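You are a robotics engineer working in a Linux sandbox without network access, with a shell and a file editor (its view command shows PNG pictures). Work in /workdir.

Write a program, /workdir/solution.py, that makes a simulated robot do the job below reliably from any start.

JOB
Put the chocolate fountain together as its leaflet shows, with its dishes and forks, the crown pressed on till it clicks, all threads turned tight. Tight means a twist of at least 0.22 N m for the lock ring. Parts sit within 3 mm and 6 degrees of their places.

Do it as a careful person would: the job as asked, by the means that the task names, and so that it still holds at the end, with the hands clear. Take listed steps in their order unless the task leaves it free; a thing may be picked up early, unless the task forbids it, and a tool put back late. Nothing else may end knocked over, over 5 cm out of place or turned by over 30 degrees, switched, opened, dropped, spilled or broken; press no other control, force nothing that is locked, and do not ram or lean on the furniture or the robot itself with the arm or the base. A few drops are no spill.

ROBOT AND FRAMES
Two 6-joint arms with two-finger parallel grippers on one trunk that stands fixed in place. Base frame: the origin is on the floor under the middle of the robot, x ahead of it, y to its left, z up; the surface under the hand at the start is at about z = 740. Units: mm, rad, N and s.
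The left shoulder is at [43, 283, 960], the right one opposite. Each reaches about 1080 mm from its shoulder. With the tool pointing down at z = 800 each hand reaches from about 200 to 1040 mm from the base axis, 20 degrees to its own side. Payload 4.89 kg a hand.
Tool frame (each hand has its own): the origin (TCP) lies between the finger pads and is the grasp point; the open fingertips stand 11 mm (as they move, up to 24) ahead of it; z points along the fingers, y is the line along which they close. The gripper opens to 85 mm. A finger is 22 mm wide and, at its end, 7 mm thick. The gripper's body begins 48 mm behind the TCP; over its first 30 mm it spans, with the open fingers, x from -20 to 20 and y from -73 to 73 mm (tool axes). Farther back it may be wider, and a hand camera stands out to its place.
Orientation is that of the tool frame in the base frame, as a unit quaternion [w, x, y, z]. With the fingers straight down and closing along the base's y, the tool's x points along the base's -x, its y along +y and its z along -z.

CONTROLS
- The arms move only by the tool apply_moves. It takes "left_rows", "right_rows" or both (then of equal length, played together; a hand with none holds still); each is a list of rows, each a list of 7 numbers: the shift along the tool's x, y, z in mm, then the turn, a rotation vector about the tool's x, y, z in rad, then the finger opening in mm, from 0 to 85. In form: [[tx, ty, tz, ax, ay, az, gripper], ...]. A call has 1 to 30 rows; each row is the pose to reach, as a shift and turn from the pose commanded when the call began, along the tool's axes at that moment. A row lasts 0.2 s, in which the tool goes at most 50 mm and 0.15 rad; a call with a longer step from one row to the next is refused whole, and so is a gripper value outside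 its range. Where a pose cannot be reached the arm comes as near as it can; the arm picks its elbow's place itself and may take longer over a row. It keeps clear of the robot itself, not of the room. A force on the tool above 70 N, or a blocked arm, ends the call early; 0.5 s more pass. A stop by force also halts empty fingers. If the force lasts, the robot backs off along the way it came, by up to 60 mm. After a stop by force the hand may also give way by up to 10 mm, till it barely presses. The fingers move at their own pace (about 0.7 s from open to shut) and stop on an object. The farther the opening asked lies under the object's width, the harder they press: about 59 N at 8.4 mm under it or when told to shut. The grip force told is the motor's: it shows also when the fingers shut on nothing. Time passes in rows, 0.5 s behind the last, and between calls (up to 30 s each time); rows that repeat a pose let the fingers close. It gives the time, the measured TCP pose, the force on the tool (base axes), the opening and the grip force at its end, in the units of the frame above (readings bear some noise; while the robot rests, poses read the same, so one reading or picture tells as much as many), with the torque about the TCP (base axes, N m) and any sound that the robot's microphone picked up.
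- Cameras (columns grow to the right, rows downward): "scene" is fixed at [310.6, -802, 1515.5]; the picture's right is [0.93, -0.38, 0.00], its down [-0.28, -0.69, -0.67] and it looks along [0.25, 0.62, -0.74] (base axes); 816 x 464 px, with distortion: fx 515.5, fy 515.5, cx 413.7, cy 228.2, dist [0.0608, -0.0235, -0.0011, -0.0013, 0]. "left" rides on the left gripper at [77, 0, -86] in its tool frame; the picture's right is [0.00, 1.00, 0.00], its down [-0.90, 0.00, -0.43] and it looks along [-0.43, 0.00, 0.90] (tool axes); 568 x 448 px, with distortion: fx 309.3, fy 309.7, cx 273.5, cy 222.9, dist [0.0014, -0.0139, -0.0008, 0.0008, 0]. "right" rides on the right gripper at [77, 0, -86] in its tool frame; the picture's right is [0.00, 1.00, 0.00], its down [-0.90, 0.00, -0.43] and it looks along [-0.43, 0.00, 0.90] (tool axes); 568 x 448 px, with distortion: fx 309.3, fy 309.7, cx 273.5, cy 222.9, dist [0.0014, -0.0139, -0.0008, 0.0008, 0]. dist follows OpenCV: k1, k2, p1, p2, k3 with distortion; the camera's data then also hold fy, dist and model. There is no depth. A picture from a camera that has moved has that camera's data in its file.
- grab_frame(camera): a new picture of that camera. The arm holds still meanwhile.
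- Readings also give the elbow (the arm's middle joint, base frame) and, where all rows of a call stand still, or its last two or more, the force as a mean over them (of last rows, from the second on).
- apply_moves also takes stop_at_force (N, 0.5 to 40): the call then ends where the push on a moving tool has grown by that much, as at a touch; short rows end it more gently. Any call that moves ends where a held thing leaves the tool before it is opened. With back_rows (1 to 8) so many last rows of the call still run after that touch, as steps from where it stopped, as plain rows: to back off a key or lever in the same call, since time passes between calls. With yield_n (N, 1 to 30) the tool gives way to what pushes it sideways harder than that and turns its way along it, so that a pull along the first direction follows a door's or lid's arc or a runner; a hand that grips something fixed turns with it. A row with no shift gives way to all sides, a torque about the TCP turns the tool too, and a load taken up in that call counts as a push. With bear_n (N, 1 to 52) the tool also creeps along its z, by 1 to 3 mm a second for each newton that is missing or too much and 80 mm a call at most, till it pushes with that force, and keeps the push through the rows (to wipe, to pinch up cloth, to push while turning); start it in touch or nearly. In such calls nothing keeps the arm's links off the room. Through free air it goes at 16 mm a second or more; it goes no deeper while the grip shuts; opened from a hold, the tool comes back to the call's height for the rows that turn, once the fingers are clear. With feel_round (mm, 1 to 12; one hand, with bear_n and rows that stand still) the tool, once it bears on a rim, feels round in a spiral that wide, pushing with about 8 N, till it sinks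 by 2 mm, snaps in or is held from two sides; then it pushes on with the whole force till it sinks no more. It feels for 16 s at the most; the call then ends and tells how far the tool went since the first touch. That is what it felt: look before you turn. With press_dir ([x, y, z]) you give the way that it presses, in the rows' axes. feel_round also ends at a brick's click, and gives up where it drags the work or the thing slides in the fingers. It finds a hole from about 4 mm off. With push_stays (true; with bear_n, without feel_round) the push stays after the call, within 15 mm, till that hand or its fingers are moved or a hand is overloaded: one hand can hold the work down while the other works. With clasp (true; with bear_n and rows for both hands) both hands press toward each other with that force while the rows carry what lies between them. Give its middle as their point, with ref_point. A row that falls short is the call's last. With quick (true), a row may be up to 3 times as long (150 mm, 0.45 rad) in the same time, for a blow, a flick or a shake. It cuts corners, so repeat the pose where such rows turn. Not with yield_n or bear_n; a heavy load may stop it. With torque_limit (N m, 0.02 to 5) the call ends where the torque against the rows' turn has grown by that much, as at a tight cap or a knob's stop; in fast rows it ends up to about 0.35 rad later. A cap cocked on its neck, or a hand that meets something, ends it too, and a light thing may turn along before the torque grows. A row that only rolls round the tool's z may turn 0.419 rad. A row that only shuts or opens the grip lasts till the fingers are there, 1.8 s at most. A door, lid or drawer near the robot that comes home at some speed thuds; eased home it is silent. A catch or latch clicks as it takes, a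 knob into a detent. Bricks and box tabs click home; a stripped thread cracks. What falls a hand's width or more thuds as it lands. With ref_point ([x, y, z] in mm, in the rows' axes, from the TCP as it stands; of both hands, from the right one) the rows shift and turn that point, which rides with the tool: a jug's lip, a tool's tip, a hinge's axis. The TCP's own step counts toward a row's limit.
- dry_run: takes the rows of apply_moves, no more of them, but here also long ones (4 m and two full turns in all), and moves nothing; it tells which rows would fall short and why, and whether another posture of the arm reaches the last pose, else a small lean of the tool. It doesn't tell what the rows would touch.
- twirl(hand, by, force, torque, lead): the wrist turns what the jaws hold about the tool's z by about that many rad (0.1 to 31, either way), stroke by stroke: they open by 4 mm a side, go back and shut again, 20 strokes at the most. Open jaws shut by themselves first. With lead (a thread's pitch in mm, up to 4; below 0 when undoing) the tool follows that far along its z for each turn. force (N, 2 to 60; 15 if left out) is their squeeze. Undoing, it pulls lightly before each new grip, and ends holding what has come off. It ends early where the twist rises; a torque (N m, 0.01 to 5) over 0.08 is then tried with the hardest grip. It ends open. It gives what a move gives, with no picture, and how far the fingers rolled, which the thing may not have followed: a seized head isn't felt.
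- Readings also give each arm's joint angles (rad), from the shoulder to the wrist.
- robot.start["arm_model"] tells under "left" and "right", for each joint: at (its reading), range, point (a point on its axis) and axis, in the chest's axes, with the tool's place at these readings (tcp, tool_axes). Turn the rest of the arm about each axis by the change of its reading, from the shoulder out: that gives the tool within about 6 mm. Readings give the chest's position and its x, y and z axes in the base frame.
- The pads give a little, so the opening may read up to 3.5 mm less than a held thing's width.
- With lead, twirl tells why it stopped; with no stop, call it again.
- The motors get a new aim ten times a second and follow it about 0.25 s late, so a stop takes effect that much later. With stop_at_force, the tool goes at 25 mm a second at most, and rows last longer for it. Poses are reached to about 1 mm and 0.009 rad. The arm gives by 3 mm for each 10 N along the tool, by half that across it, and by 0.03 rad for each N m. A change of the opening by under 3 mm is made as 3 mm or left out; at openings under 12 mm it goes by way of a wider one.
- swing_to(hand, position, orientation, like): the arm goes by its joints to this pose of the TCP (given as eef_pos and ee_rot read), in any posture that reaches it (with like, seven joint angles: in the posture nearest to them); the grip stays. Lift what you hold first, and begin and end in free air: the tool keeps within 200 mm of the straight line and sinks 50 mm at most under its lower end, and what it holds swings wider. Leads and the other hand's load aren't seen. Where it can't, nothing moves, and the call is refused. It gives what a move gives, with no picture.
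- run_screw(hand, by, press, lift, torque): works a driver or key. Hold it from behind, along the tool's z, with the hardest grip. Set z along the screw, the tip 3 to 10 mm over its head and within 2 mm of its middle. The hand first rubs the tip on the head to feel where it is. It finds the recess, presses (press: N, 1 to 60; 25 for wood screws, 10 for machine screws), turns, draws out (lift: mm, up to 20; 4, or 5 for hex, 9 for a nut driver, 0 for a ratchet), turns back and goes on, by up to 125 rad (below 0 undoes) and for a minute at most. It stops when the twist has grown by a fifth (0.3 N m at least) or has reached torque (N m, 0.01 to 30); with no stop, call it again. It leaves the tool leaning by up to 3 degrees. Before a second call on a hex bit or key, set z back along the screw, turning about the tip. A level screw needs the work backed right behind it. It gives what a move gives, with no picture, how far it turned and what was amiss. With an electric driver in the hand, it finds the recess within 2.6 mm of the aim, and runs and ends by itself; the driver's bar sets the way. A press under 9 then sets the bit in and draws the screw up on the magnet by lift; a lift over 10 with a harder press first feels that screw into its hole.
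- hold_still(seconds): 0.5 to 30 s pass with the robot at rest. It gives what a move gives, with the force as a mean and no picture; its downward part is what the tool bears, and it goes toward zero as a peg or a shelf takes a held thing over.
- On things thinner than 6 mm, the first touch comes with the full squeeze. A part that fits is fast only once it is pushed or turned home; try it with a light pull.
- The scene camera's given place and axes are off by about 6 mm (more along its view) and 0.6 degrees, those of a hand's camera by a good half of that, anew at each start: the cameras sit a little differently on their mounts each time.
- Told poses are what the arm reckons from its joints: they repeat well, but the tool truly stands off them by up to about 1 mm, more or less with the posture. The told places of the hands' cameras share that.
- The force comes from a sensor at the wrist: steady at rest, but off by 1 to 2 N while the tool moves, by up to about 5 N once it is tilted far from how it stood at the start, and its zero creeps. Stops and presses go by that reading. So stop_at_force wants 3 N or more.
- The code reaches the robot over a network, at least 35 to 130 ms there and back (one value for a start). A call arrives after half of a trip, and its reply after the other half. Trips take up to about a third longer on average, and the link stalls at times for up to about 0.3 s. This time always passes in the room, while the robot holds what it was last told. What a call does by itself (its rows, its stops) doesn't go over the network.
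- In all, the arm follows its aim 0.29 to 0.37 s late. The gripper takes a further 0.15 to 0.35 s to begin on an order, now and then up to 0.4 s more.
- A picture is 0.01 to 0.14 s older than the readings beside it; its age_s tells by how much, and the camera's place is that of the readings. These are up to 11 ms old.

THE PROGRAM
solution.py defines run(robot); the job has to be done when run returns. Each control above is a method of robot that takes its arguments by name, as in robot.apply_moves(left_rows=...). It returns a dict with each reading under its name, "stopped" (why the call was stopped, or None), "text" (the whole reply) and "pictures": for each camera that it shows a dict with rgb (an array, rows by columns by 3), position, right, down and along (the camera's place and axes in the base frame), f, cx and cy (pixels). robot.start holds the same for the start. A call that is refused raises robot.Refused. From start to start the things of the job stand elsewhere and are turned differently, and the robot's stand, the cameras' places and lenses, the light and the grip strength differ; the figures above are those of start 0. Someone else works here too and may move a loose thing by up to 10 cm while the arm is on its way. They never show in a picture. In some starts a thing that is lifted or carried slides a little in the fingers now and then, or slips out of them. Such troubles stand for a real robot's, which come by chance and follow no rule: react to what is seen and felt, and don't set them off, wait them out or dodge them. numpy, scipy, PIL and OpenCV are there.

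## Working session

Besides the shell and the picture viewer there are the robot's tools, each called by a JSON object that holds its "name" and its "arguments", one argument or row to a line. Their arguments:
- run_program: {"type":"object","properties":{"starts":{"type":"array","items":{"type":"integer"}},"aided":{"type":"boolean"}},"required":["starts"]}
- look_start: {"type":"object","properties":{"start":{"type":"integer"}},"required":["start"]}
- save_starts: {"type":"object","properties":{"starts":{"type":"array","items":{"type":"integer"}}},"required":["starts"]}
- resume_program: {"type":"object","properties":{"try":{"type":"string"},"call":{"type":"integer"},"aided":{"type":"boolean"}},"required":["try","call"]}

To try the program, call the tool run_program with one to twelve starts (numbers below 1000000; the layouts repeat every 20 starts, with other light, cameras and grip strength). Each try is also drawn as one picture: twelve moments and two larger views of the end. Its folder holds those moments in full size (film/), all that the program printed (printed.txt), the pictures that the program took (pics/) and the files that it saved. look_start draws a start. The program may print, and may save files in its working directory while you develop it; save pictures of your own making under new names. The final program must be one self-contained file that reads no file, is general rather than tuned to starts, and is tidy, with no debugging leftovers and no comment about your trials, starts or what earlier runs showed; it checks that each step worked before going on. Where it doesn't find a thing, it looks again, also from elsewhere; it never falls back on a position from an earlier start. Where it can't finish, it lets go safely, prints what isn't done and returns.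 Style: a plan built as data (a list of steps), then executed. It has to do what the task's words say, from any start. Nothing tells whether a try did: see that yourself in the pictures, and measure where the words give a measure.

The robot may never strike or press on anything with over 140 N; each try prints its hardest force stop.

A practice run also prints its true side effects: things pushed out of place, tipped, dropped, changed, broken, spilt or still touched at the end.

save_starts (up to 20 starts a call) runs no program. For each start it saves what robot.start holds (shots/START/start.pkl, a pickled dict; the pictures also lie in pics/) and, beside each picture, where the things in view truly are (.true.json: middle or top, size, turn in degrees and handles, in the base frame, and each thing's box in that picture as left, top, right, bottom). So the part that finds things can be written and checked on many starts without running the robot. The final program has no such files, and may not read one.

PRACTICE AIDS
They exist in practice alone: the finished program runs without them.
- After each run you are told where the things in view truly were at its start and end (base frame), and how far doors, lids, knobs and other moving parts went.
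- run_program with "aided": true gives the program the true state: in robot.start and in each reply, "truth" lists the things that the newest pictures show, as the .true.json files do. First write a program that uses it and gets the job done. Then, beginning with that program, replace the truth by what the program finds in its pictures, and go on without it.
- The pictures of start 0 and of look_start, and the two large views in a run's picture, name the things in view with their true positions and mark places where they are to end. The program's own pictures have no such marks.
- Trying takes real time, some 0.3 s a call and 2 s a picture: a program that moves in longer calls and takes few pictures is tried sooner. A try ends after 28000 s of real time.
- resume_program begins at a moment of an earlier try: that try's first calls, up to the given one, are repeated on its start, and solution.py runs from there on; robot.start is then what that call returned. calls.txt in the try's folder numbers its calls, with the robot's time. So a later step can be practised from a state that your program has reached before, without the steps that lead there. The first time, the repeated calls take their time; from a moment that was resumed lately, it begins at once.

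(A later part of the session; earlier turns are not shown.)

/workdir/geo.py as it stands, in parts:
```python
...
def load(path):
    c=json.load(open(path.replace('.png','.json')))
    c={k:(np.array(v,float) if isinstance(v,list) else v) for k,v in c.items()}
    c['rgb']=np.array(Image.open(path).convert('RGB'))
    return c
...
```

```bash
cd /workdir; cat solution.py | tail -80; cat dimfit.py; ls runs; ls runs/009_start100 runs/009_start100/pics; cat shots/0/pics/000_scene.true.json | head -c 3000
```

```text
import numpy as np, cv2
from scipy.spatial.transform import Rotation as Rot
np.set_printoptions(precision=2,suppress=True,linewidth=200)
DOWN=np.diag([-1.,1,-1]); UP=np.array([0,0,1.]); Z=740.
CAM=np.array([77.,0,-86])
def rot(v): return Rot.from_rotvec(v).as_matrix()
def rz(a): return rot([0,0,a])
def ori(yaw,pitch=0,roll=0): return rz(yaw)@rot([roll,-pitch,0])@DOWN
def tip(w): return np.interp(w,[0,13,30,45,56,70,85],[24,24.3,23.7,21.6,19.8,16.4,11])
class Hand:
    def __init__(s,robot,side):
        s.r=robot; s.h=side; s.grip=85.; s.read(robot.start); s.p,s.R=s.mp.copy(),s.mR.copy(); s.n=3
    def read(s,r):
        s.last=r; q=r[s.h+'_ee_rot']; s.mp=np.array(r[s.h+'_eef_pos'],float); s.mR=Rot.from_quat([q[1],q[2],q[3],q[0]]).as_matrix()
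        s.f=np.array(r[s.h+'_force']); s.w=r[s.h+'_width']
    def sync(s):
        s.n+=1
        if np.linalg.norm(s.mp-s.p)>3: s.n=1
        s.p=s.p+(s.mp-s.p)/s.n; s.R=rot(Rot.from_matrix(s.mR@s.R.T).as_rotvec()/s.n)@s.R
    def play(s,poses,**kw):
        rows=[[*map(float,s.R.T@(p-s.p)),*map(float,Rot.from_matrix(s.R.T@R).as_rotvec()),float(s.grip)] for p,R in poses]
        r=s.r.apply_moves(**{s.h+'_rows':rows},**kw); s.read(r)
        if r['stopped'] or 'bear_n' in kw or 'yield_n' in kw: s.p=s.mp.copy(); s.n=1
        else: s.p,s.R=np.array(poses[-1][0],float),poses[-1][1]; s.sync()
        return r
    def move(s,p,R=None,step=45,turn=0.14,**kw):
        p=np.array(p,float); R=s.R if R is None else R
        a=Rot.from_matrix(s.R.T@R).as_rotvec()
        n=max(1,int(np.ceil(max(np.linalg.norm(p-s.p)/step,np.linalg.norm(a)/turn))))
        poses=[(s.p+(p-s.p)*k/n,s.R@rot(a*k/n)) for k in range(1,n+1)]
        for i in range(0,n,30):
            r=s.play(poses[i:i+30],**kw)
            if r['stopped']: break
        return r
    def jaws(s,g):
        s.grip=g; return s.play([(s.p,s.R)]*2)
    def still(s,n=3,**kw): return s.play([(s.p,s.R)]*n,**kw)
    def shot(s):
        r=s.r.grab_frame(camera=s.h); s.truth=r.get('truth'); return r['pictures'][s.h]
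    def log(s,tag):
        r=s.last
        extra=[l for l in r['text'].split('\n') if not l.startswith(('left','right','chest','clock'))]
        print('%-12s t=%.0f'%(tag,r['clock']),s.mp,'F',s.f,'T',r[s.h+'_wrist_torque'],'w',s.w,r[s.h+'_finger_force'],[e[:300].replace("the commanded pose now lies on the row's line, as far along as the tool got",'') for e in extra] or '')
    def look(s,target,dist,elev,az=0.):
        R=ori(az,elev-0.444); al=R@np.array([-0.43,0,0.903])
        s.move(np.array(target,float)-al*dist-R@CAM,R); return s.shot()
def truth(h,name,near=None):
    h.shot(); L=[t for t in h.truth if t['name']==name]
    if near is not None: L.sort(key=lambda t:np.linalg.norm(np.array(t['centre'][:2])-near[:2]))
    t=L[0]; print('   truth',name,t['centre'],t['yaw'],t['tilt'],t['foot_top_z']); return t
def approach(h,p,R,safe):
    h.move([*h.p[:2],max(safe,h.p[2])]); h.move([p[0],p[1],max(safe,p[2])],R); h.move(p)
def insert(h,p,R,safe,drop,force=8,feel=4):
    approach(h,p+UP*drop,R,safe); h.log('above'); h.shot()
    r=h.move(p-UP*5,step=3,stop_at_force=force); h.log('down'); print('   left to go',h.mp[2]-p[2])
    if h.mp[2]-p[2]>3.5:
        h.still(3,bear_n=12,feel_round=feel,press_dir=[float(x) for x in h.R.T@-UP]); h.log('feel')
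        r=h.move([*h.p[:2],p[2]-5],step=3,stop_at_force=force); h.log('down2'); print('   left to go',h.mp[2]-p[2])
import json
def run(robot):
    L=Hand(robot,'left'); H=Hand(robot,'right')
    park={L:np.array([420,520,1100.]),H:np.array([420,-520,1100.])}
    L.move(park[L]); seen=[]
    def snap(h,tag):
        h.still(1); h.shot(); seen.append((tag,h.w,h.truth))
    for h,ys in ((H,(-430,-130)),(L,(290,20))):
        for x,y,pitch in ((450,ys[0],0),(700,ys[0],0.15),(700,ys[1],0.15),(450,ys[1],0)):
            h.move([x,y,1080],ori(0,pitch)); snap(h,'survey')
        B=np.array([t['centre'] for s in seen for t in s[2] if t['name']=='fountain base'][0])
        for dx,z,yaw,pitch in ((-150,950,0,0.5),(0,950,0,0),(0,950,1.9,0),(0,950,-1.9,0)):
            if yaw<0: h.move(h.p,ori(0))
            h.move(B*[1,1,0]+[dx,0,z],ori(yaw,pitch)); snap(h,'cal')
        h.move(park[h],ori(0))
    json.dump(seen,open('seen.json','w'))
# offline: bundle fit of dimensions + camera mount from edge points
from geo import *
from scipy.spatial.transform import Rotation as Rot
from scipy.optimize import least_squares
from scipy.ndimage import map_coordinates, gaussian_filter1d
np.set_printoptions(precision=2,suppress=True,linewidth=200)
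def prep(c):
    im=np.log(c['rgb'].astype(np.float32)+25)*60
    c['im']=cv2.GaussianBlur(im,(0,0),0.7); return c
def mounted(c,m):
    R=Rc(c); U,_,Vt=np.linalg.svd(R); R=U@Vt
    d=dict(c); d['position']=c['position']+R.T@m[:3]
    R2=Rot.from_rotvec(np.array(m[3:])*1e-3).as_matrix().T@R
    d['right'],d['down'],d['along']=R2; return d
def samp(im,uv):
    sh=uv.shape[:-1]; uv=uv.reshape(-1,2)
    return np.stack([map_coordinates(im[...,k],[uv[:,1],uv[:,0]],order=1,mode='nearest') for k in range(3)],-1).reshape(*sh,3)
def fingermask(uv):
    m=np.zeros((448,568),np.uint8)
    cv2.fillPoly(m,[np.array([[0,350],[70,340],[115,285],[145,268],[178,268],[178,330],[150,400],[150,425],[400,425],[400,400],[370,330],[370,268],[405,268],[440,285],[480,340],[568,350],[568,448],[0,448]])],1)
    u=np.round(uv).astype(int); ok=(u[:,0]>4)&(u[:,0]<563)&(u[:,1]>4)&(u[:,1]<443)
    ok[ok]&=m[u[ok,1],u[ok,0]]==0; return ok
def fit(cams,model,x0,free,widths=(5,4,3,2,2,1.5),prior=None):
    """model(x,cam)->(P,T,vis); x dict incl 'm0'..'m5'"""
    x=dict(x0)
    def cam(c,x): return mounted(c,np.array([x['m%d'%i] for i in range(6)]))
    for w in widths:
        obs=[]
        for c in cams:
            cc=cam(c,x); P,T,vis=model(x,cc)
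            uv=proj(cc,P); t=proj(cc,P+T*0.1)-uv; t/=np.linalg.norm(t,axis=1)[:,None]+1e-12; n=np.c_[-t[:,1],t[:,0]]
            ok=vis&fingermask(uv)&((P-cc['position'])@cc['along']>20)
            s=np.arange(-w-1,w+1.01,0.25)
            pr=sum(samp(c['im'],uv[:,None]+n[:,None]*s[None,:,None]+t[:,None]*k) for k in(-1.5,0,1.5))/3
            g=np.linalg.norm(pr[:,4:]-pr[:,:-4],axis=2); s=s[2:-2]
            pk=(g[:,1:-1]>=g[:,2:])&(g[:,1:-1]>=g[:,:-2]); sc=np.minimum(g[:,1:-1],10)*pk*np.exp(-0.5*(s[1:-1]/w)**2)
            k=sc.argmax(1)+1; i=np.arange(len(k)); ok&=sc.max(1)>2.0
            # centroid
            ww=np.maximum(g-0.6*g[i,k][:,None],0)*(abs(s[None]-s[k][:,None])<1.3); off=(ww*s).sum(1)/(ww.sum(1)+1e-9)
            obs.append((c,ok,uv+n*off[:,None],n))
        def res(v):
            y=dict(x); y.update(zip(free,v)); r=[]
            for c,ok,e,n in obs:
                cc=cam(c,y); r.append(((proj(cc,model(y,cc)[0])-e)*n).sum(1)[ok])
            r.append(np.array([(y[k]-x0[k])*0.02 for k in free]))
            return np.concatenate(r)
        sol=least_squares(res,[x[k] for k in free],loss='cauchy',f_scale=max(0.3,w/5),diff_step=None)
        x.update(zip(free,sol.x))
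    print('n',len(sol.fun),'median',np.median(abs(sol.fun))); print({k:round(float(x[k]),2) for k in free})
    return x,obs
def draw(cams,model,x,out,cols=3,sc=1.15,obs=None,crop=None):
    ims=[]
    for j,c in enumerate(cams):
        cc=mounted(c,np.array([x['m%d'%i] for i in range(6)])); P,T,vis=model(x,cc); uv=proj(cc,P)
        im=cv2.resize(c['rgb'],None,fx=sc,fy=sc,interpolation=cv2.INTER_CUBIC)
        for p in uv[vis]:
            if abs(p).max()<2000: cv2.circle(im,tuple(np.round(((p+.5)*sc-.5)*4).astype(int)),2,(0,255,0),-1,cv2.LINE_AA,2)
        if crop:
            m=((np.median(uv,0)+.5)*sc).astype(int); im=cv2.getRectSubPix(im,(crop,crop),(float(m[0]),float(m[1])))
        ims.append(im[::-1,::-1])
    while len(ims)%cols: ims.append(ims[0]*0)
    Image.fromarray(np.vstack([np.hstack(ims[i:i+cols]) for i in range(0,len(ims),cols)])).save(out)
def circle(cx,cy,r,z,n=60,a0=0,a1=2*np.pi):
    a=np.linspace(a0,a1,n,endpoint=False)+(a1-a0)/n/2
    return np.c_[cx+r*np.cos(a),cy+r*np.sin(a),np.full(n,z)],np.c_[-np.sin(a),np.cos(a),0*a]
def line(p,q,n=20):
    p=np.array(p,float);q=np.array(q,float); t=(np.arange(n)+.5)/n
    return p+(q-p)*t[:,None],np.tile((q-p)/np.linalg.norm(q-p),(n,1))
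def rrect(cx,cy,hx,hy,r,z,n=12,nl=20):
    L=[]
    for k,(sx,sy) in enumerate([(1,1),(-1,1),(-1,-1),(1,-1)]):
        L.append(circle(cx+sx*(hx-r),cy+sy*(hy-r),r,z,n,k*np.pi/2,(k+1)*np.pi/2))
    L+=[line([cx+hx,cy-hy+r,z],[cx+hx,cy+hy-r,z],nl),line([cx-hx,cy+hy-r,z],[cx-hx,cy-hy+r,z],nl)]
    if hx-r>1: L+=[line([cx+hx-r,cy+hy,z],[cx-hx+r,cy+hy,z],nl),line([cx-hx+r,cy-hy,z],[cx+hx-r,cy-hy,z],nl)]
    return np.vstack([l[0] for l in L]),np.vstack([l[1] for l in L])
def facing(P,T,e): return (np.c_[T[:,1],-T[:,0]]*(e-P)[:,:2]).sum(1)>0
002_start2
003_start2
004_start3
005_start0
006_start0
007_start0
008_start0
009_start100
009_start101
009_start102
009_start103
009_start104
009_start105
009_start106
009_start107
009_start108
009_start109
runs/009_start100:
calls.txt
film
film.png
pics
printed.txt
seen.json
solution.py

runs/009_start100/pics:
000_left.json
000_left.png
000_right.json
000_right.png
000_scene.json
000_scene.png
004_right.json
004_right.png
008_right.json
008_right.png
012_right.json
012_right.png
015_right.json
015_right.png
019_right.json
019_right.png
022_right.json
022_right.png
026_right.json
026_right.png
031_right.json
031_right.png
036_left.json
036_left.png
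039_left.json
039_left.png
043_left.json
043_left.png
046_left.json
046_left.png
050_left.json
050_left.png
053_left.json
053_left.png
057_left.json
057_left.png
062_left.json
062_left.png
{"time_s": 0.0, "things": [{"name": "fountain base", "centre": [692.0, -38.0, 794.0], "size": [236.0, 204.0, 108.0], "yaw": -91.0, "tilt": 0, "foot_top_z": [740.0, 848.0], "box": [388, 110, 508, 220]}, {"name": "dip dish", "centre": [480.0, -485.0, 757.0], "size": [56.0, 56.0, 35.0], "yaw": 146.0, "tilt": 0, "foot_top_z": [740.0, 775.0], "box": [419, 360, 456, 400]}, {"name": "dip dish", "centre": [726.0, -498.0, 757.0], "size": [56.0, 56.0, 35.0], "yaw": -70.0, "tilt": 0, "foot_top_z": [740.0, 775.0], "box": [558, 317, 597, 355]}, {"name": "steel basin", "centre": [527.0, 193.0, 756.0], "size": [153.0, 153.0, 32.0], "yaw": 168.0, "tilt": 0, "foot_top_z": [740.0, 772.0], "box": [310, 104, 375, 149]}, {"name": "plastic auger", "centre": [839.0, -20.0, 797.0], "size": [22.0, 22.0, 114.0], "yaw": -87.0, "tilt": 0, "foot_top_z": [740.0, 854.0], "box": [495, 114, 511, 159]}, {"name": "steel tower", "centre": [925.0, 140.0, 806.0], "size": [46.0, 46.0, 132.0], "yaw": -6.0, "tilt": 0, "foot_top_z": [740.0, 872.0], "box": [491, 59, 514, 115]}, {"name": "large tier", "centre": [771.0, 222.0, 757.0], "size": [114.0, 114.0, 34.0], "yaw": -125.0, "tilt": 0, "foot_top_z": [740.0, 774.0], "box": [410, 88, 444, 119]}, {"name": "medium tier", "centre": [817.0, -230.0, 756.0], "size": [94.0, 94.0, 32.0], "yaw": -99.0, "tilt": 0, "foot_top_z": [740.0, 772.0], "box": [516, 202, 562, 237]}, {"name": "small tier", "centre": [794.0, -342.0, 755.0], "size": [74.0, 74.0, 30.0], "yaw": -80.0, "tilt": 0, "foot_top_z": [740.0, 770.0], "box": [539, 245, 578, 279]}, {"name": "dipping fork", "centre": [543.0, -260.0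, 746.0], "size": [13.0, 13.0, 132.0], "yaw": 162.0, "tilt": 90, "foot_top_z": [740.0, 753.0], "box": [417, 241, 426, 298]}, {"name": "dipping fork", "centre": [618.0, -311.0, 746.0], "size": [13.0, 13.0, 132.0], "yaw": -165.0, "tilt": 90, "foot_top_z": [740.0, 753.0], "box": [447, 253, 494, 302]}, {"name": "dipping fork", "centre": [679.0, -242.0, 746.0], "size": [13.0, 13.0, 132.0], "yaw": 180.0, "tilt": 90, "foot_top_z": [740.0, 753.0], "box": [467, 218, 498, 267]}, {"name": "dipping fork", "centre": [721.0, -263.0, 746.0], "size": [13.0, 13.0, 132.0], "yaw": -176.0, "tilt": 90, "foot_top_z": [740.0, 753.0], "box": [488, 219, 525, 268]}, {"name": "lock ring", "centre": [414.0, -137.0, 747.0], "size": [52.0, 52.0, 14.0], "yaw": -124.0, "tilt": 0, "foot_top_z": [740.0, 754.0], "box": [323, 229, 350, 253]}, {"name": "fountain crown", "centre": [841.0, -463.0, 752.0], "size": [48.0, 48.0, 25.0], "yaw": 30.0, "tilt": 0, "foot_top_z": [740.0, 765.0], "box": [607, 286, 637, 315]}, {"name": "short red candle", "centre": [646.0, 366.0, 771.0], "size": [14.0, 14.0, 53.0], "yaw": -90.0, "tilt": 0, "foot_top_z": [745.0, 798.0], "box": [364, 66, 371, 82]}]}
```

```bash
cd /workdir; cat mont.py; P=runs/009_start107/pics; python3 mont.py tmp/m.png 4 0.75 r $(ls $P/*.png | grep -v 000_)
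```

```text
import sys
from PIL import Image, ImageDraw
def mont(files,out,cols=3,scale=1.0,rot=False,crop=None):
    ims=[Image.open(f).convert('RGB') for f in files]
    if crop: ims=[i.crop(crop) for i in ims]
    if rot: ims=[i.rotate(180) for i in ims]
    ims=[i.resize((int(i.width*scale),int(i.height*scale)),Image.LANCZOS) for i in ims]
    w=max(i.width for i in ims);h=max(i.height for i in ims)
    W=Image.new('RGB',(w*cols,h*((len(ims)+cols-1)//cols)))
    for k,i in enumerate(ims):
        ImageDraw.Draw(i).text((3,3),files[k].split('/')[-1],fill=(255,255,0))
        W.paste(i,((k%cols)*w,(k//cols)*h))
    W.save(out)
if __name__=='__main__':
    mont(sys.argv[5:],sys.argv[1],int(sys.argv[2]),float(sys.argv[3]),sys.argv[4]=='r')
```

View /workdir/tmp/m.png

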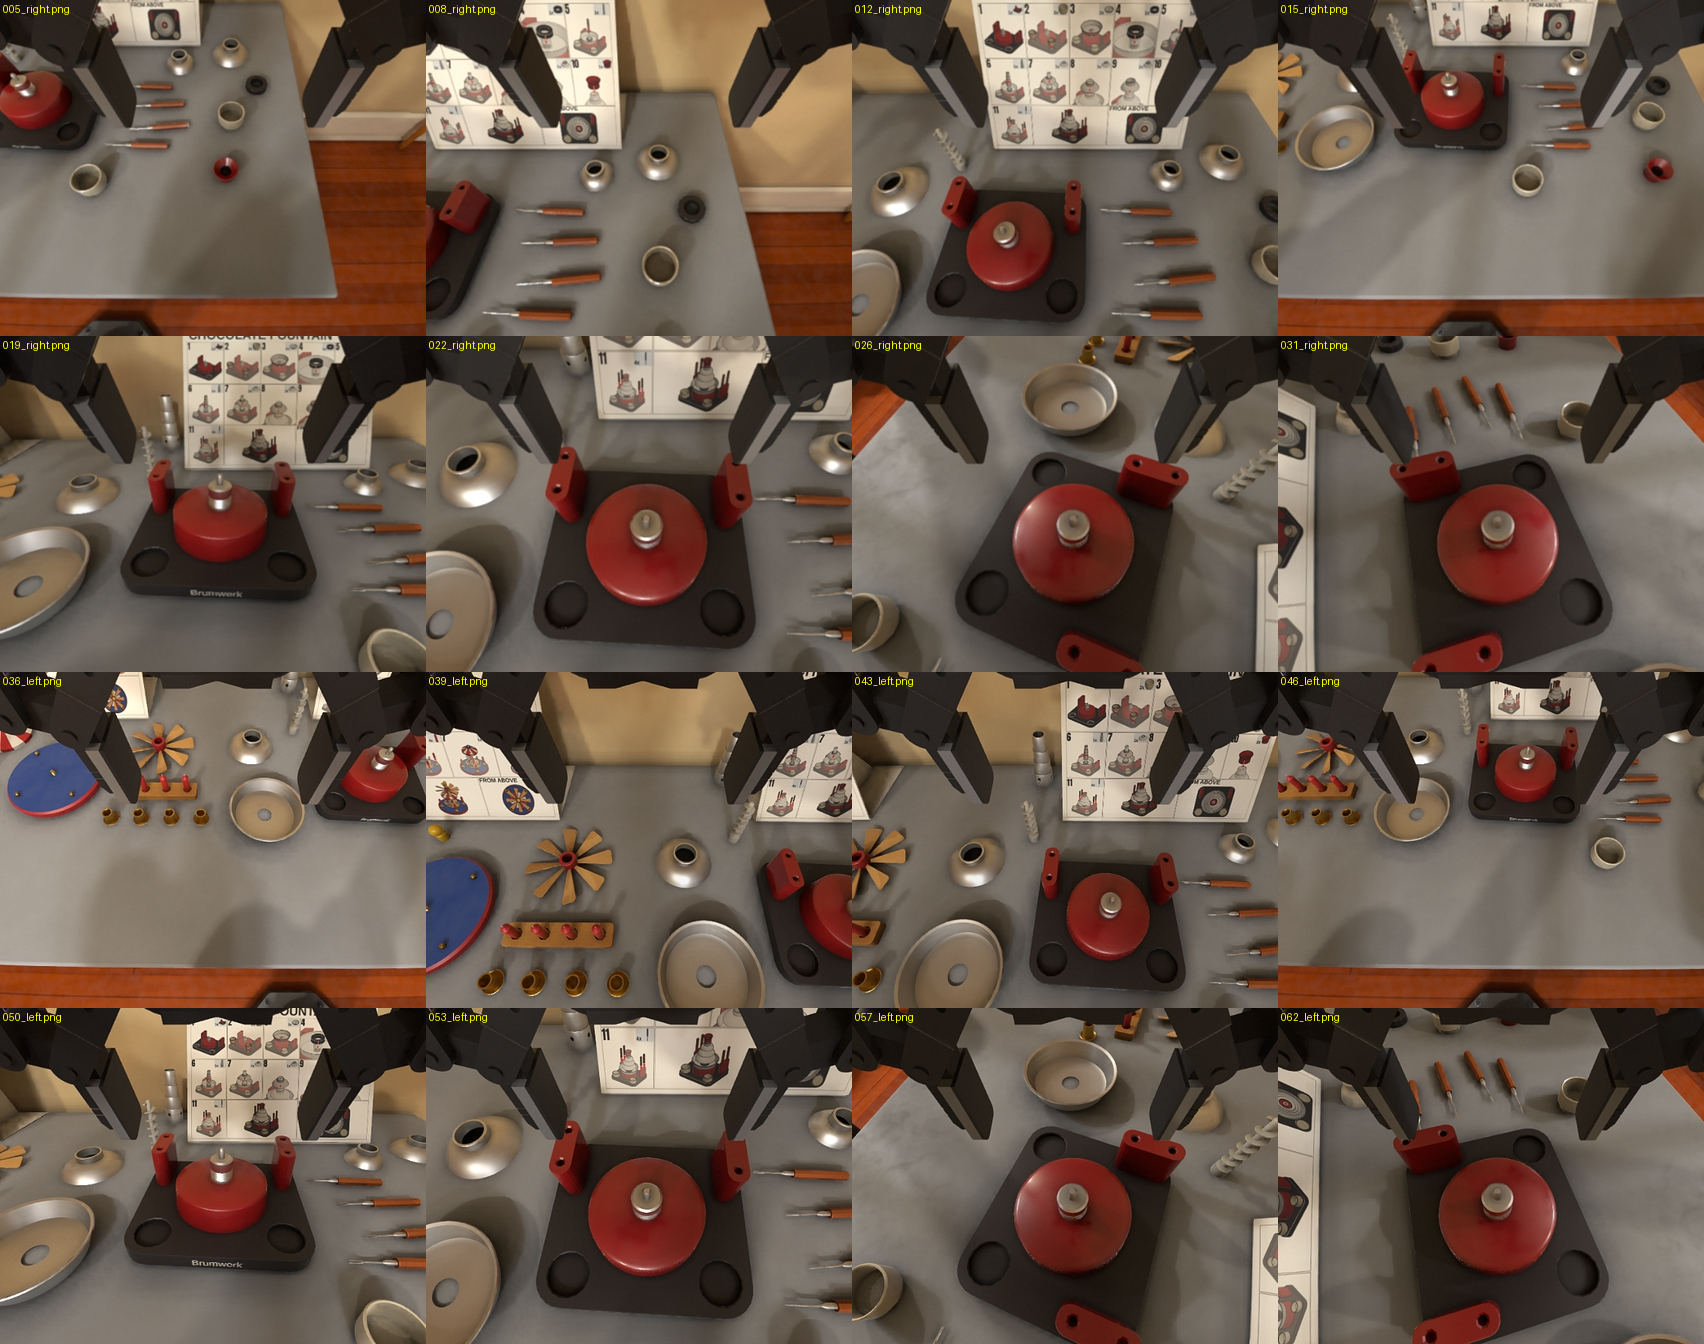

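{"name": "run_program", "arguments": {
  "starts": [110,111,112,113,114,115,116,117,118,119],
  "aided": true
}}

```text
start 110: the program ran to its end; ended at 72 s after 53 calls; force stops 0; side effects: none; picture: runs/010_start110/film.png
truly, at the start (base frame, mm): fountain base middle [566.0, -103.0, 794.0], turned -89.0 degrees; dip dish middle [348.0, -206.0, 757.0], turned 18.0 degrees; dip dish middle [603.0, -481.0, 757.0], turned 175.0 degrees; steel basin middle [548.0, 113.0, 756.0], turned -87.0 degrees; plastic auger middle [671.0, 47.0, 797.0], turned -91.0 degrees; steel tower middle [724.0, -111.0, 806.0], turned -103.0 degrees; large tier middle [811.0, 108.0, 757.0], turned -21.0 degrees; medium tier middle [706.0, -317.0, 756.0], turned -81.0 degrees; small tier middle [708.0, -472.0, 755.0], turned -94.0 degrees; dipping fork middle [398.0, -343.0, 746.0], turned 165.0 degrees; dipping fork middle [504.0, -389.0, 746.0], turned 169.0 degrees; dipping fork middle [565.0, -365.0, 746.0], turned 179.0 degrees; dipping fork middle [612.0, -308.0, 746.0], turned -166.0 degrees; lock ring middle [498.0, -567.0, 747.0], turned 166.0 degrees; fountain crown middle [689.0, -608.0, 752.0], turned -41.0 degrees; short red candle middle [546.0, 266.0, 771.0], turned -90.0 degrees
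truly, at the end (base frame, mm): fountain base middle [566.0, -103.0, 794.0], turned -89.0 degrees; dip dish middle [348.0, -206.0, 757.0], turned 18.0 degrees; dip dish middle [603.0, -481.0, 757.0], turned 175.0 degrees; steel basin middle [548.0, 113.0, 756.0], turned -87.0 degrees; plastic auger middle [671.0, 47.0, 797.0], turned -91.0 degrees; steel tower middle [724.0, -111.0, 806.0], turned -103.0 degrees; large tier middle [811.0, 108.0, 757.0], turned -21.0 degrees; medium tier middle [706.0, -317.0, 756.0], turned -81.0 degrees; small tier middle [708.0, -472.0, 755.0], turned -94.0 degrees; dipping fork middle [398.0, -343.0, 746.0], turned 165.0 degrees; dipping fork middle [504.0, -389.0, 746.0], turned 169.0 degrees; dipping fork middle [565.0, -365.0, 746.0], turned 179.0 degrees; dipping fork middle [612.0, -308.0, 746.0], turned -166.0 degrees; lock ring middle [498.0, -567.0, 747.0], turned 166.0 degrees; fountain crown middle [689.0, -608.0, 752.0], turned -41.0 degrees; candle block middle [546.0, 335.0, 748.0], turned -90.0 degrees

start 111: the program ran to its end; ended at 71 s after 53 calls; force stops 0; side effects: none; picture: runs/010_start111/film.png
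truly, at the start (base frame, mm): fountain base middle [601.0, -105.0, 794.0], turned -178.0 degrees; dip dish middle [750.0, -604.0, 757.0], turned 176.0 degrees; dip dish middle [474.0, -341.0, 757.0], turned -161.0 degrees; steel basin middle [604.0, 137.0, 756.0], turned -110.0 degrees; plastic auger middle [800.0, 17.0, 797.0], turned -104.0 degrees; steel tower middle [803.0, -128.0, 806.0], turned -119.0 degrees; large tier middle [803.0, 156.0, 757.0], turned 109.0 degrees; medium tier middle [801.0, -270.0, 756.0], turned -84.0 degrees; small tier middle [548.0, -548.0, 755.0], turned 140.0 degrees; dipping fork middle [547.0, -320.0, 746.0], turned 178.0 degrees; dipping fork middle [615.0, -327.0, 746.0], turned -175.0 degrees; dipping fork middle [661.0, -330.0, 746.0], turned -179.0 degrees; dipping fork middle [720.0, -340.0, 746.0], turned 177.0 degrees; lock ring middle [768.0, -475.0, 747.0], turned -17.0 degrees; fountain crown middle [865.0, -471.0, 752.0], turned -33.0 degrees; candle cup middle [578.0, 283.0, 753.0], turned 0.0 degrees
truly, at the end (base frame, mm): fountain base middle [601.0, -105.0, 794.0], turned -178.0 degrees; dip dish middle [750.0, -604.0, 757.0], turned 176.0 degrees; dip dish middle [474.0, -341.0, 757.0], turned -161.0 degrees; steel basin middle [604.0, 137.0, 756.0], turned -110.0 degrees; plastic auger middle [800.0, 17.0, 797.0], turned -104.0 degrees; steel tower middle [803.0, -128.0, 806.0], turned -119.0 degrees; large tier middle [803.0, 156.0, 757.0], turned 109.0 degrees; medium tier middle [801.0, -270.0, 756.0], turned -84.0 degrees; small tier middle [548.0, -548.0, 755.0], turned 140.0 degrees; dipping fork middle [547.0, -320.0, 746.0], turned 178.0 degrees; dipping fork middle [615.0, -327.0, 746.0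], turned -175.0 degrees; dipping fork middle [661.0, -330.0, 746.0], turned -179.0 degrees; dipping fork middle [720.0, -340.0, 746.0], turned 177.0 degrees; lock ring middle [768.0, -475.0, 747.0], turned -17.0 degrees; fountain crown middle [865.0, -471.0, 752.0], turned -33.0 degrees; candle cup middle [578.0, 475.0, 753.0], turned 0.0 degrees

start 112: the program ran to its end; ended at 73 s after 53 calls; force stops 0; side effects: none; picture: runs/010_start112/film.png
truly, at the start (base frame, mm): fountain base middle [688.0, 32.0, 794.0], turned -80.0 degrees; dip dish middle [634.0, -479.0, 757.0], turned 97.0 degrees; dip dish middle [701.0, -393.0, 757.0], turned 25.0 degrees; steel basin middle [720.0, 272.0, 756.0], turned -89.0 degrees; plastic auger middle [856.0, 191.0, 797.0], turned -87.0 degrees; steel tower middle [844.0, 254.0, 806.0], turned -106.0 degrees; large tier middle [964.0, 271.0, 757.0], turned -21.0 degrees; medium tier middle [812.0, -413.0, 756.0], turned -16.0 degrees; small tier middle [876.0, -8.0, 755.0], turned 78.0 degrees; dipping fork middle [627.0, -250.0, 746.0], turned 172.0 degrees; dipping fork middle [669.0, -244.0, 746.0], turned -179.0 degrees; dipping fork middle [845.0, -141.0, 746.0], turned 175.0 degrees; dipping fork middle [731.0, -232.0, 746.0], turned 165.0 degrees; lock ring middle [557.0, -157.0, 747.0], turned -129.0 degrees; fountain crown middle [972.0, -367.0, 752.0], turned -158.0 degrees; candle cup middle [628.0, 383.0, 753.0], turned 0.0 degrees
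truly, at the end (base frame, mm): fountain base middle [688.0, 32.0, 794.0], turned -80.0 degrees; dip dish middle [634.0, -479.0, 757.0], turned 97.0 degrees; dip dish middle [701.0, -393.0, 757.0], turned 25.0 degrees; steel basin middle [720.0, 272.0, 756.0], turned -89.0 degrees; medium tier middle [812.0, -413.0, 756.0], turned -16.0 degrees; small tier middle [876.0, -8.0, 755.0], turned 78.0 degrees; dipping fork middle [627.0, -250.0, 746.0], turned 172.0 degrees; dipping fork middle [669.0, -244.0, 746.0], turned -179.0 degrees; dipping fork middle [845.0, -141.0, 746.0], turned 175.0 degrees; dipping fork middle [731.0, -232.0, 746.0], turned 165.0 degrees; lock ring middle [557.0, -157.0, 747.0], turned -129.0 degrees; fountain crown middle [972.0, -367.0, 752.0], turned -158.0 degrees; candle cup middle [628.0, 511.0, 753.0], turned 0.0 degrees; candle cup middle [628.0, 575.0, 753.0], turned 0.0 degrees; candle cup middle [628.0, 447.0, 753.0], turned 0.0 degrees; candle cup middle [628.0, 383.0, 753.0], turned 0.0 degrees

start 113: the program ran to its end; ended at 71 s after 53 calls; force stops 0; side effects: none; picture: runs/010_start113/film.png
truly, at the start (base frame, mm): fountain base middle [484.0, 77.0, 794.0], turned -16.0 degrees; dip dish middle [740.0, 13.0, 757.0], turned -174.0 degrees; dip dish middle [482.0, -369.0, 757.0], turned -72.0 degrees; steel basin middle [547.0, 313.0, 756.0], turned -89.0 degrees; plastic auger middle [678.0, 272.0, 797.0], turned -66.0 degrees; steel tower middle [671.0, 337.0, 806.0], turned -17.0 degrees; large tier middle [884.0, 292.0, 757.0], turned -7.0 degrees; medium tier middle [718.0, -179.0, 756.0], turned -177.0 degrees; small tier middle [719.0, -424.0, 755.0], turned -100.0 degrees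; dipping fork middle [415.0, -153.0, 746.0], turned -173.0 degrees; dipping fork middle [539.0, -197.0, 746.0], turned -180.0 degrees; dipping fork middle [576.0, -161.0, 746.0], turned -173.0 degrees; dipping fork middle [620.0, -169.0, 746.0], turned -174.0 degrees; lock ring middle [616.0, -285.0, 747.0], turned -155.0 degrees; fountain crown middle [767.0, -319.0, 752.0], turned -26.0 degrees; short red candle middle [546.0, 466.0, 771.0], turned -90.0 degrees
truly, at the end (base frame, mm): fountain base middle [484.0, 77.0, 794.0], turned -16.0 degrees; dip dish middle [740.0, 13.0, 757.0], turned -174.0 degrees; dip dish middle [482.0, -369.0, 757.0], turned -72.0 degrees; steel basin middle [547.0, 313.0, 756.0], turned -89.0 degrees; plastic auger middle [678.0, 272.0, 797.0], turned -66.0 degrees; steel tower middle [671.0, 337.0, 806.0], turned -17.0 degrees; large tier middle [884.0, 292.0, 757.0], turned -7.0 degrees; medium tier middle [718.0, -179.0, 756.0], turned -177.0 degrees; small tier middle [719.0, -424.0, 755.0], turned -100.0 degrees; dipping fork middle [415.0, -153.0, 746.0], turned -173.0 degrees; dipping fork middle [539.0, -197.0, 746.0], turned -180.0 degrees; dipping fork middle [576.0, -161.0, 746.0], turned -173.0 degrees; dipping fork middle [620.0, -169.0, 746.0], turned -174.0 degrees; lock ring middle [616.0, -285.0, 747.0], turned -155.0 degrees; fountain crown middle [767.0, -319.0, 752.0], turned -26.0 degrees; candle cup middle [478.0, 433.0, 753.0], turned 0.0 degrees

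start 114: the program ran to its end; ended at 69 s after 53 calls; force stops 0; side effects: none; picture: runs/010_start114/film.png
truly, at the start (base frame, mm): fountain base middle [651.0, 13.0, 794.0], turned -98.0 degrees; dip dish middle [804.0, -302.0, 757.0], turned -73.0 degrees; dip dish middle [586.0, -454.0, 757.0], turned -30.0 degrees; steel basin middle [601.0, 248.0, 756.0], turned -89.0 degrees; plastic auger middle [758.0, 231.0, 797.0], turned -52.0 degrees; steel tower middle [839.0, 211.0, 806.0], turned 39.0 degrees; large tier middle [866.0, 318.0, 757.0], turned -90.0 degrees; medium tier middle [402.0, -171.0, 756.0], turned 22.0 degrees; small tier middle [810.0, -186.0, 755.0], turned -16.0 degrees; dipping fork middle [524.0, -207.0, 746.0], turned 154.0 degrees; dipping fork middle [621.0, -215.0, 746.0], turned 167.0 degrees; dipping fork middle [679.0, -221.0, 746.0], turned 178.0 degrees; dipping fork middle [728.0, -217.0, 746.0], turned 169.0 degrees; lock ring middle [773.0, -410.0, 747.0], turned -80.0 degrees; fountain crown middle [908.0, -380.0, 752.0], turned -16.0 degrees; candle cup middle [578.0, 383.0, 753.0], turned 0.0 degrees
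truly, at the end (base frame, mm): fountain base middle [651.0, 13.0, 794.0], turned -98.0 degrees; dip dish middle [804.0, -302.0, 757.0], turned -73.0 degrees; dip dish middle [586.0, -454.0, 757.0], turned -30.0 degrees; steel basin middle [601.0, 248.0, 756.0], turned -89.0 degrees; plastic auger middle [758.0, 231.0, 797.0], turned -52.0 degrees; steel tower middle [839.0, 211.0, 806.0], turned 39.0 degrees; large tier middle [866.0, 318.0, 757.0], turned -90.0 degrees; medium tier middle [402.0, -171.0, 756.0], turned 22.0 degrees; small tier middle [810.0, -186.0, 755.0], turned -16.0 degrees; dipping fork middle [524.0, -207.0, 746.0], turned 154.0 degrees; dipping fork middle [621.0, -215.0, 746.0], turned 167.0 degrees; dipping fork middle [679.0, -221.0, 746.0], turned 178.0 degrees; dipping fork middle [728.0, -217.0, 746.0], turned 169.0 degrees; lock ring middle [773.0, -410.0, 747.0], turned -80.0 degrees; fountain crown middle [908.0, -380.0, 752.0], turned -16.0 degrees; candle cup middle [578.0, 511.0, 753.0], turned 0.0 degrees

start 115: the program ran to its end; ended at 70 s after 53 calls; force stops 0; side effects: none; picture: runs/010_start115/film.png
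truly, at the start (base frame, mm): fountain base middle [455.0, 20.0, 794.0], turned 5.0 degrees; dip dish middle [458.0, -427.0, 757.0], turned -178.0 degrees; dip dish middle [629.0, -365.0, 757.0], turned 89.0 degrees; steel basin middle [528.0, 256.0, 756.0], turned -15.0 degrees; plastic auger middle [732.0, 190.0, 797.0], turned -61.0 degrees; steel tower middle [716.0, -7.0, 806.0], turned -44.0 degrees; large tier middle [840.0, 289.0, 757.0], turned 68.0 degrees; medium tier middle [710.0, -177.0, 756.0], turned -102.0 degrees; small tier middle [717.0, -294.0, 755.0], turned -89.0 degrees; dipping fork middle [466.0, -232.0, 746.0], turned -177.0 degrees; dipping fork middle [521.0, -242.0, 746.0], turned 179.0 degrees; dipping fork middle [576.0, -189.0, 746.0], turned -178.0 degrees; dipping fork middle [616.0, -197.0, 746.0], turned -172.0 degrees; lock ring middle [557.0, -455.0, 747.0], turned -135.0 degrees; fountain crown middle [907.0, -325.0, 752.0], turned -89.0 degrees; candle cup middle [478.0, 383.0, 753.0], turned 0.0 degrees
truly, at the end (base frame, mm): fountain base middle [455.0, 20.0, 794.0], turned 5.0 degrees; dip dish middle [458.0, -427.0, 757.0], turned -178.0 degrees; dip dish middle [629.0, -365.0, 757.0], turned 89.0 degrees; steel basin middle [528.0, 256.0, 756.0], turned -15.0 degrees; plastic auger middle [732.0, 190.0, 797.0], turned -61.0 degrees; steel tower middle [716.0, -7.0, 806.0], turned -44.0 degrees; large tier middle [840.0, 289.0, 757.0], turned 68.0 degrees; medium tier middle [710.0, -177.0, 756.0], turned -102.0 degrees; small tier middle [717.0, -294.0, 755.0], turned -89.0 degrees; dipping fork middle [466.0, -232.0, 746.0], turned -177.0 degrees; dipping fork middle [521.0, -242.0, 746.0], turned 179.0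 degrees; dipping fork middle [576.0, -189.0, 746.0], turned -178.0 degrees; dipping fork middle [616.0, -197.0, 746.0], turned -172.0 degrees; lock ring middle [557.0, -455.0, 747.0], turned -135.0 degrees; fountain crown middle [907.0, -325.0, 752.0], turned -89.0 degrees; short red candle middle [546.0, 508.0, 771.0], turned -90.0 degrees

start 116: the program ran to its end; ended at 72 s after 53 calls; force stops 0; side effects: none; picture: runs/010_start116/film.png
truly, at the start (base frame, mm): fountain base middle [541.0, -75.0, 794.0], turned -92.0 degrees; dip dish middle [448.0, -425.0, 757.0], turned 79.0 degrees; dip dish middle [341.0, -173.0, 757.0], turned 143.0 degrees; steel basin middle [617.0, 175.0, 756.0], turned -96.0 degrees; plastic auger middle [735.0, 42.0, 797.0], turned -69.0 degrees; steel tower middle [740.0, -54.0, 806.0], turned 39.0 degrees; large tier middle [846.0, 188.0, 757.0], turned -88.0 degrees; medium tier middle [719.0, -307.0, 756.0], turned -86.0 degrees; small tier middle [656.0, -568.0, 755.0], turned 57.0 degrees; dipping fork middle [429.0, -309.0, 746.0], turned -162.0 degrees; dipping fork middle [496.0, -304.0, 746.0], turned 164.0 degrees; dipping fork middle [577.0, -285.0, 746.0], turned -172.0 degrees; dipping fork middle [631.0, -321.0, 746.0], turned 170.0 degrees; lock ring middle [616.0, -460.0, 747.0], turned 54.0 degrees; fountain crown middle [715.0, -430.0, 752.0], turned 119.0 degrees; short red candle middle [546.0, 316.0, 771.0], turned -90.0 degrees
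truly, at the end (base frame, mm): fountain base middle [541.0, -75.0, 794.0], turned -92.0 degrees; dip dish middle [448.0, -425.0, 757.0], turned 79.0 degrees; dip dish middle [341.0, -173.0, 757.0], turned 143.0 degrees; steel basin middle [617.0, 175.0, 756.0], turned -96.0 degrees; plastic auger middle [735.0, 42.0, 797.0], turned -69.0 degrees; steel tower middle [740.0, -54.0, 806.0], turned 39.0 degrees; large tier middle [846.0, 188.0, 757.0], turned -88.0 degrees; medium tier middle [719.0, -307.0, 756.0], turned -86.0 degrees; small tier middle [656.0, -568.0, 755.0], turned 57.0 degrees; dipping fork middle [429.0, -309.0, 746.0], turned -162.0 degrees; dipping fork middle [496.0, -304.0, 746.0], turned 164.0 degrees; dipping fork middle [577.0, -285.0, 746.0], turned -172.0 degrees; dipping fork middle [631.0, -321.0, 746.0], turned 170.0 degrees; lock ring middle [616.0, -460.0, 747.0], turned 54.0 degrees; fountain crown middle [715.0, -430.0, 752.0], turned 119.0 degrees; short red candle middle [546.0, 362.0, 771.0], turned -90.0 degrees

start 117: the program ran to its end; ended at 72 s after 53 calls; force stops 0; side effects: none; picture: runs/010_start117/film.png
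truly, at the start (base frame, mm): fountain base middle [457.0, 12.0, 794.0], turned -96.0 degrees; dip dish middle [610.0, -479.0, 757.0], turned 155.0 degrees; dip dish middle [435.0, -376.0, 757.0], turned -105.0 degrees; steel basin middle [603.0, 278.0, 756.0], turned -101.0 degrees; plastic auger middle [655.0, 86.0, 797.0], turned -70.0 degrees; steel tower middle [716.0, -51.0, 806.0], turned 177.0 degrees; large tier middle [848.0, 262.0, 757.0], turned -17.0 degrees; medium tier middle [738.0, -182.0, 756.0], turned -91.0 degrees; small tier middle [690.0, -293.0, 755.0], turned -98.0 degrees; dipping fork middle [391.0, -209.0, 746.0], turned 160.0 degrees; dipping fork middle [462.0, -221.0, 746.0], turned 178.0 degrees; dipping fork middle [498.0, -222.0, 746.0], turned -179.0 degrees; dipping fork middle [577.0, -254.0, 746.0], turned 168.0 degrees; lock ring middle [823.0, -377.0, 747.0], turned 42.0 degrees; fountain crown middle [766.0, -463.0, 752.0], turned -102.0 degrees; short red candle middle [546.0, 416.0, 771.0], turned -90.0 degrees
truly, at the end (base frame, mm): fountain base middle [457.0, 12.0, 794.0], turned -96.0 degrees; dip dish middle [610.0, -479.0, 757.0], turned 155.0 degrees; dip dish middle [435.0, -376.0, 757.0], turned -105.0 degrees; steel basin middle [603.0, 278.0, 756.0], turned -101.0 degrees; plastic auger middle [655.0, 86.0, 797.0], turned -70.0 degrees; steel tower middle [716.0, -51.0, 806.0], turned 177.0 degrees; large tier middle [848.0, 262.0, 757.0], turned -17.0 degrees; medium tier middle [738.0, -182.0, 756.0], turned -91.0 degrees; small tier middle [690.0, -293.0, 755.0], turned -98.0 degrees; dipping fork middle [391.0, -209.0, 746.0], turned 160.0 degrees; dipping fork middle [462.0, -221.0, 746.0], turned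 178.0 degrees; dipping fork middle [498.0, -222.0, 746.0], turned -179.0 degrees; dipping fork middle [577.0, -254.0, 746.0], turned 168.0 degrees; lock ring middle [823.0, -377.0, 747.0], turned 42.0 degrees; fountain crown middle [766.0, -463.0, 752.0], turned -102.0 degrees; wooden fan middle [683.0, 495.0, 753.0], turned -80.0 degrees

start 118: the program ran to its end; ended at 70 s after 53 calls; force stops 0; side effects: none; picture: runs/010_start118/film.png
truly, at the start (base frame, mm): fountain base middle [618.0, 16.0, 794.0], turned -99.0 degrees; dip dish middle [536.0, -346.0, 757.0], turned 126.0 degrees; dip dish middle [555.0, -457.0, 757.0], turned 18.0 degrees; steel basin middle [539.0, 257.0, 756.0], turned 2.0 degrees; plastic auger middle [729.0, 222.0, 797.0], turned -59.0 degrees; steel tower middle [747.0, 308.0, 806.0], turned -165.0 degrees; large tier middle [857.0, 300.0, 757.0], turned 86.0 degrees; medium tier middle [744.0, -227.0, 756.0], turned -91.0 degrees; small tier middle [826.0, -347.0, 755.0], turned -60.0 degrees; dipping fork middle [473.0, -205.0, 746.0], turned 178.0 degrees; dipping fork middle [538.0, -209.0, 746.0], turned 161.0 degrees; dipping fork middle [606.0, -241.0, 746.0], turned -180.0 degrees; dipping fork middle [656.0, -248.0, 746.0], turned 171.0 degrees; lock ring middle [349.0, -156.0, 747.0], turned -158.0 degrees; fountain crown middle [720.0, -492.0, 752.0], turned 17.0 degrees; short red candle middle [596.0, 416.0, 771.0], turned -90.0 degrees
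truly, at the end (base frame, mm): fountain base middle [618.0, 16.0, 794.0], turned -99.0 degrees; dip dish middle [536.0, -346.0, 757.0], turned 126.0 degrees; dip dish middle [555.0, -457.0, 757.0], turned 18.0 degrees; steel basin middle [539.0, 257.0, 756.0], turned 2.0 degrees; steel tower middle [747.0, 308.0, 806.0], turned -165.0 degrees; medium tier middle [744.0, -227.0, 756.0], turned -91.0 degrees; small tier middle [826.0, -347.0, 755.0], turned -60.0 degrees; dipping fork middle [473.0, -205.0, 746.0], turned 178.0 degrees; dipping fork middle [538.0, -209.0, 746.0], turned 161.0 degrees; dipping fork middle [606.0, -241.0, 746.0], turned -180.0 degrees; dipping fork middle [656.0, -248.0, 746.0], turned 171.0 degrees; lock ring middle [349.0, -156.0, 747.0], turned -158.0 degrees; fountain crown middle [720.0, -492.0, 752.0], turned 17.0 degrees; candle cup middle [528.0, 511.0, 753.0], turned 0.0 degrees; candle cup middle [528.0, 575.0, 753.0], turned 0.0 degrees; candle cup middle [528.0, 447.0, 753.0], turned 0.0 degrees

start 119: the program ran to its end; ended at 73 s after 53 calls; force stops 0; side effects: none; picture: runs/010_start119/film.png
truly, at the start (base frame, mm): fountain base middle [650.0, 30.0, 794.0], turned -89.0 degrees; dip dish middle [452.0, -112.0, 757.0], turned -6.0 degrees; dip dish middle [504.0, -441.0, 757.0], turned -130.0 degrees; steel basin middle [671.0, 250.0, 756.0], turned -84.0 degrees; plastic auger middle [855.0, 105.0, 797.0], turned -128.0 degrees; steel tower middle [814.0, -11.0, 806.0], turned -132.0 degrees; large tier middle [923.0, 250.0, 757.0], turned 100.0 degrees; medium tier middle [811.0, -154.0, 756.0], turned -90.0 degrees; small tier middle [937.0, -462.0, 755.0], turned -129.0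 degrees; dipping fork middle [542.0, -218.0, 746.0], turned -154.0 degrees; dipping fork middle [618.0, -176.0, 746.0], turned 167.0 degrees; dipping fork middle [677.0, -174.0, 746.0], turned 173.0 degrees; dipping fork middle [728.0, -206.0, 746.0], turned -172.0 degrees; lock ring middle [669.0, -502.0, 747.0], turned 118.0 degrees; fountain crown middle [793.0, -273.0, 752.0], turned -44.0 degrees; short red candle middle [646.0, 416.0, 771.0], turned -90.0 degrees
truly, at the end (base frame, mm): fountain base middle [650.0, 30.0, 794.0], turned -89.0 degrees; dip dish middle [452.0, -112.0, 757.0], turned -6.0 degrees; dip dish middle [504.0, -441.0, 757.0], turned -130.0 degrees; plastic auger middle [855.0, 105.0, 797.0], turned -128.0 degrees; steel tower middle [814.0, -11.0, 806.0], turned -132.0 degrees; medium tier middle [811.0, -154.0, 756.0], turned -90.0 degrees; small tier middle [937.0, -462.0, 755.0], turned -129.0 degrees; dipping fork middle [542.0, -218.0, 746.0], turned -154.0 degrees; dipping fork middle [618.0, -176.0, 746.0], turned 167.0 degrees; dipping fork middle [677.0, -174.0, 746.0], turned 173.0 degrees; dipping fork middle [728.0, -206.0, 746.0], turned -172.0 degrees; lock ring middle [669.0, -502.0, 747.0], turned 118.0 degrees; fountain crown middle [793.0, -273.0, 752.0], turned -44.0 degrees; candle cup middle [578.0, 511.0, 753.0], turned 0.0 degrees; candle cup middle [578.0, 575.0, 753.0], turned 0.0 degrees; candle cup middle [578.0, 447.0, 753.0], turned 0.0 degrees
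```

```bash
cd /workdir; cat > tmp/mounts.py <<'E'
import pickle,numpy as np
from scipy.spatial.transform import Rotation as Rot
np.set_printoptions(precision=3,suppress=True,linewidth=200)
for s in range(20):
    st=pickle.load(open(f'shots/{s}/start.pkl','rb'))
    o=[]
    for h in('left','right'):
        c=st['pictures'][h]; q=st[h+'_ee_rot']; R=Rot.from_quat([q[1],q[2],q[3],q[0]]).as_matrix()
        o.append((R.T@(np.array(c['position'])-st[h+'_eef_pos']),R.T@np.array(c['along']),c['f'],c['cx'],c['cy'],c['rgb'].shape[:2]))
    if s<8: print(s,o)
print(st['pictures']['left'].keys()); print(st.keys())
E
python3 tmp/mounts.py; cat runs/009_start107/pics/043_left.json;echo; cat runs/009_start107/pics/012_right.json
```

```text
0 [(array([ 76.5,   0.9, -85.4]), array([-0.43 ,  0.   ,  0.903]), 309.3, 273.5, 222.9, (448, 568)), (array([ 76.7,  -0.1, -85.4]), array([-0.429, -0.   ,  0.903]), 309.3, 273.5, 222.9, (448, 568))]
1 [(array([ 76.101,   0.548, -85.5  ]), array([-0.431, -0.   ,  0.902]), 309.3, 273.5, 222.9, (448, 568)), (array([ 77. ,   0. , -85.5]), array([-0.43 , -0.001,  0.903]), 309.3, 273.5, 222.9, (448, 568))]
2 [(array([ 76.798,  -0.954, -85.4  ]), array([-0.428,  0.   ,  0.904]), 309.3, 273.5, 222.9, (448, 568)), (array([ 76.3,   0.1, -85.5]), array([-0.428, -0.   ,  0.904]), 309.3, 273.5, 222.9, (448, 568))]
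3 [(array([ 77.1,  -0.6, -85.3]), array([-0.43 , -0.001,  0.903]), 309.3, 273.5, 222.9, (448, 568)), (array([ 76.8,  -0.3, -85.7]), array([-0.43 , -0.001,  0.903]), 309.3, 273.5, 222.9, (448, 568))]
4 [(array([ 77.2,  -0.1, -85.5]), array([-0.43 ,  0.001,  0.903]), 309.3, 273.5, 222.9, (448, 568)), (array([ 76.929,  -0.135, -85.954]), array([-0.429,  0.002,  0.903]), 309.3, 273.5, 222.9, (448, 568))]
5 [(array([ 77. ,  -0.7, -85.4]), array([-0.43 , -0.002,  0.903]), 309.3, 273.5, 222.9, (448, 568)), (array([ 76.528,   0.272, -85.953]), array([-0.429, -0.002,  0.903]), 309.3, 273.5, 222.9, (448, 568))]
6 [(array([ 75.9,  -0.2, -85.4]), array([-0.431, -0.001,  0.902]), 309.3, 273.5, 222.9, (448, 568)), (array([ 77. ,   0.1, -85.6]), array([-0.43 , -0.   ,  0.903]), 309.3, 273.5, 222.9, (448, 568))]
7 [(array([ 76.8,   0.9, -85.5]), array([-0.431,  0.001,  0.902]), 309.3, 273.5, 222.9, (448, 568)), (array([ 76.8  ,  -0.207, -85.5  ]), array([-0.432,  0.002,  0.902]), 309.3, 273.5, 222.9, (448, 568))]
dict_keys(['position', 'right', 'down', 'along', 'f', 'cx', 'cy', 'fy', 'dist', 'model', 'age_s', 'rgb'])
dict_keys(['stopped', 'text', 'clock', 'left_eef_pos', 'left_ee_rot', 'left_force', 'left_wrist_torque', 'left_width', 'left_finger_force', 'left_joint angles', 'left_elbow', 'right_eef_pos', 'right_ee_rot', 'right_force', 'right_wrist_torque', 'right_width', 'right_finger_force', 'right_joint angles', 'right_elbow', 'chest position', 'chest axes', 'pictures', 'arm_model'])
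{"position": [610.2, 20.0, 1152.7], "right": [-0.0005, 1.0, 0.001], "down": [0.8293, -0.0001, 0.5588], "along": [0.5588, 0.0011, -0.8293], "f": 309.3, "cx": 273.5, "cy": 222.9, "fy": 309.7, "dist": [0.0014, -0.0139, -0.0008, 0.0008, 0], "model": "radial", "age_s": 0.014}
{"position": [611.6, -130.2, 1153.0], "right": [-0.0002, 1.0, -0.0003], "down": [0.8279, 0.0003, 0.5609], "along": [0.5609, -0.0002, -0.8279], "f": 309.3, "cx": 273.5, "cy": 222.9, "fy": 309.7, "dist": [0.0014, -0.0139, -0.0008, 0.0008, 0], "model": "radial", "age_s": 0.044}
```

```bash
cd /workdir; P=runs/009_start107/pics; python3 mont.py tmp/m.png 2 1.0 r $P/012_right.png $P/043_left.png runs/010_start113/pics/$(ls runs/010_start113/pics | grep right.png | sed -n 4p) runs/010_start113/pics/$(ls runs/010_start113/pics | grep left.png | sed -n 4p)
```

```text
(no output)
```

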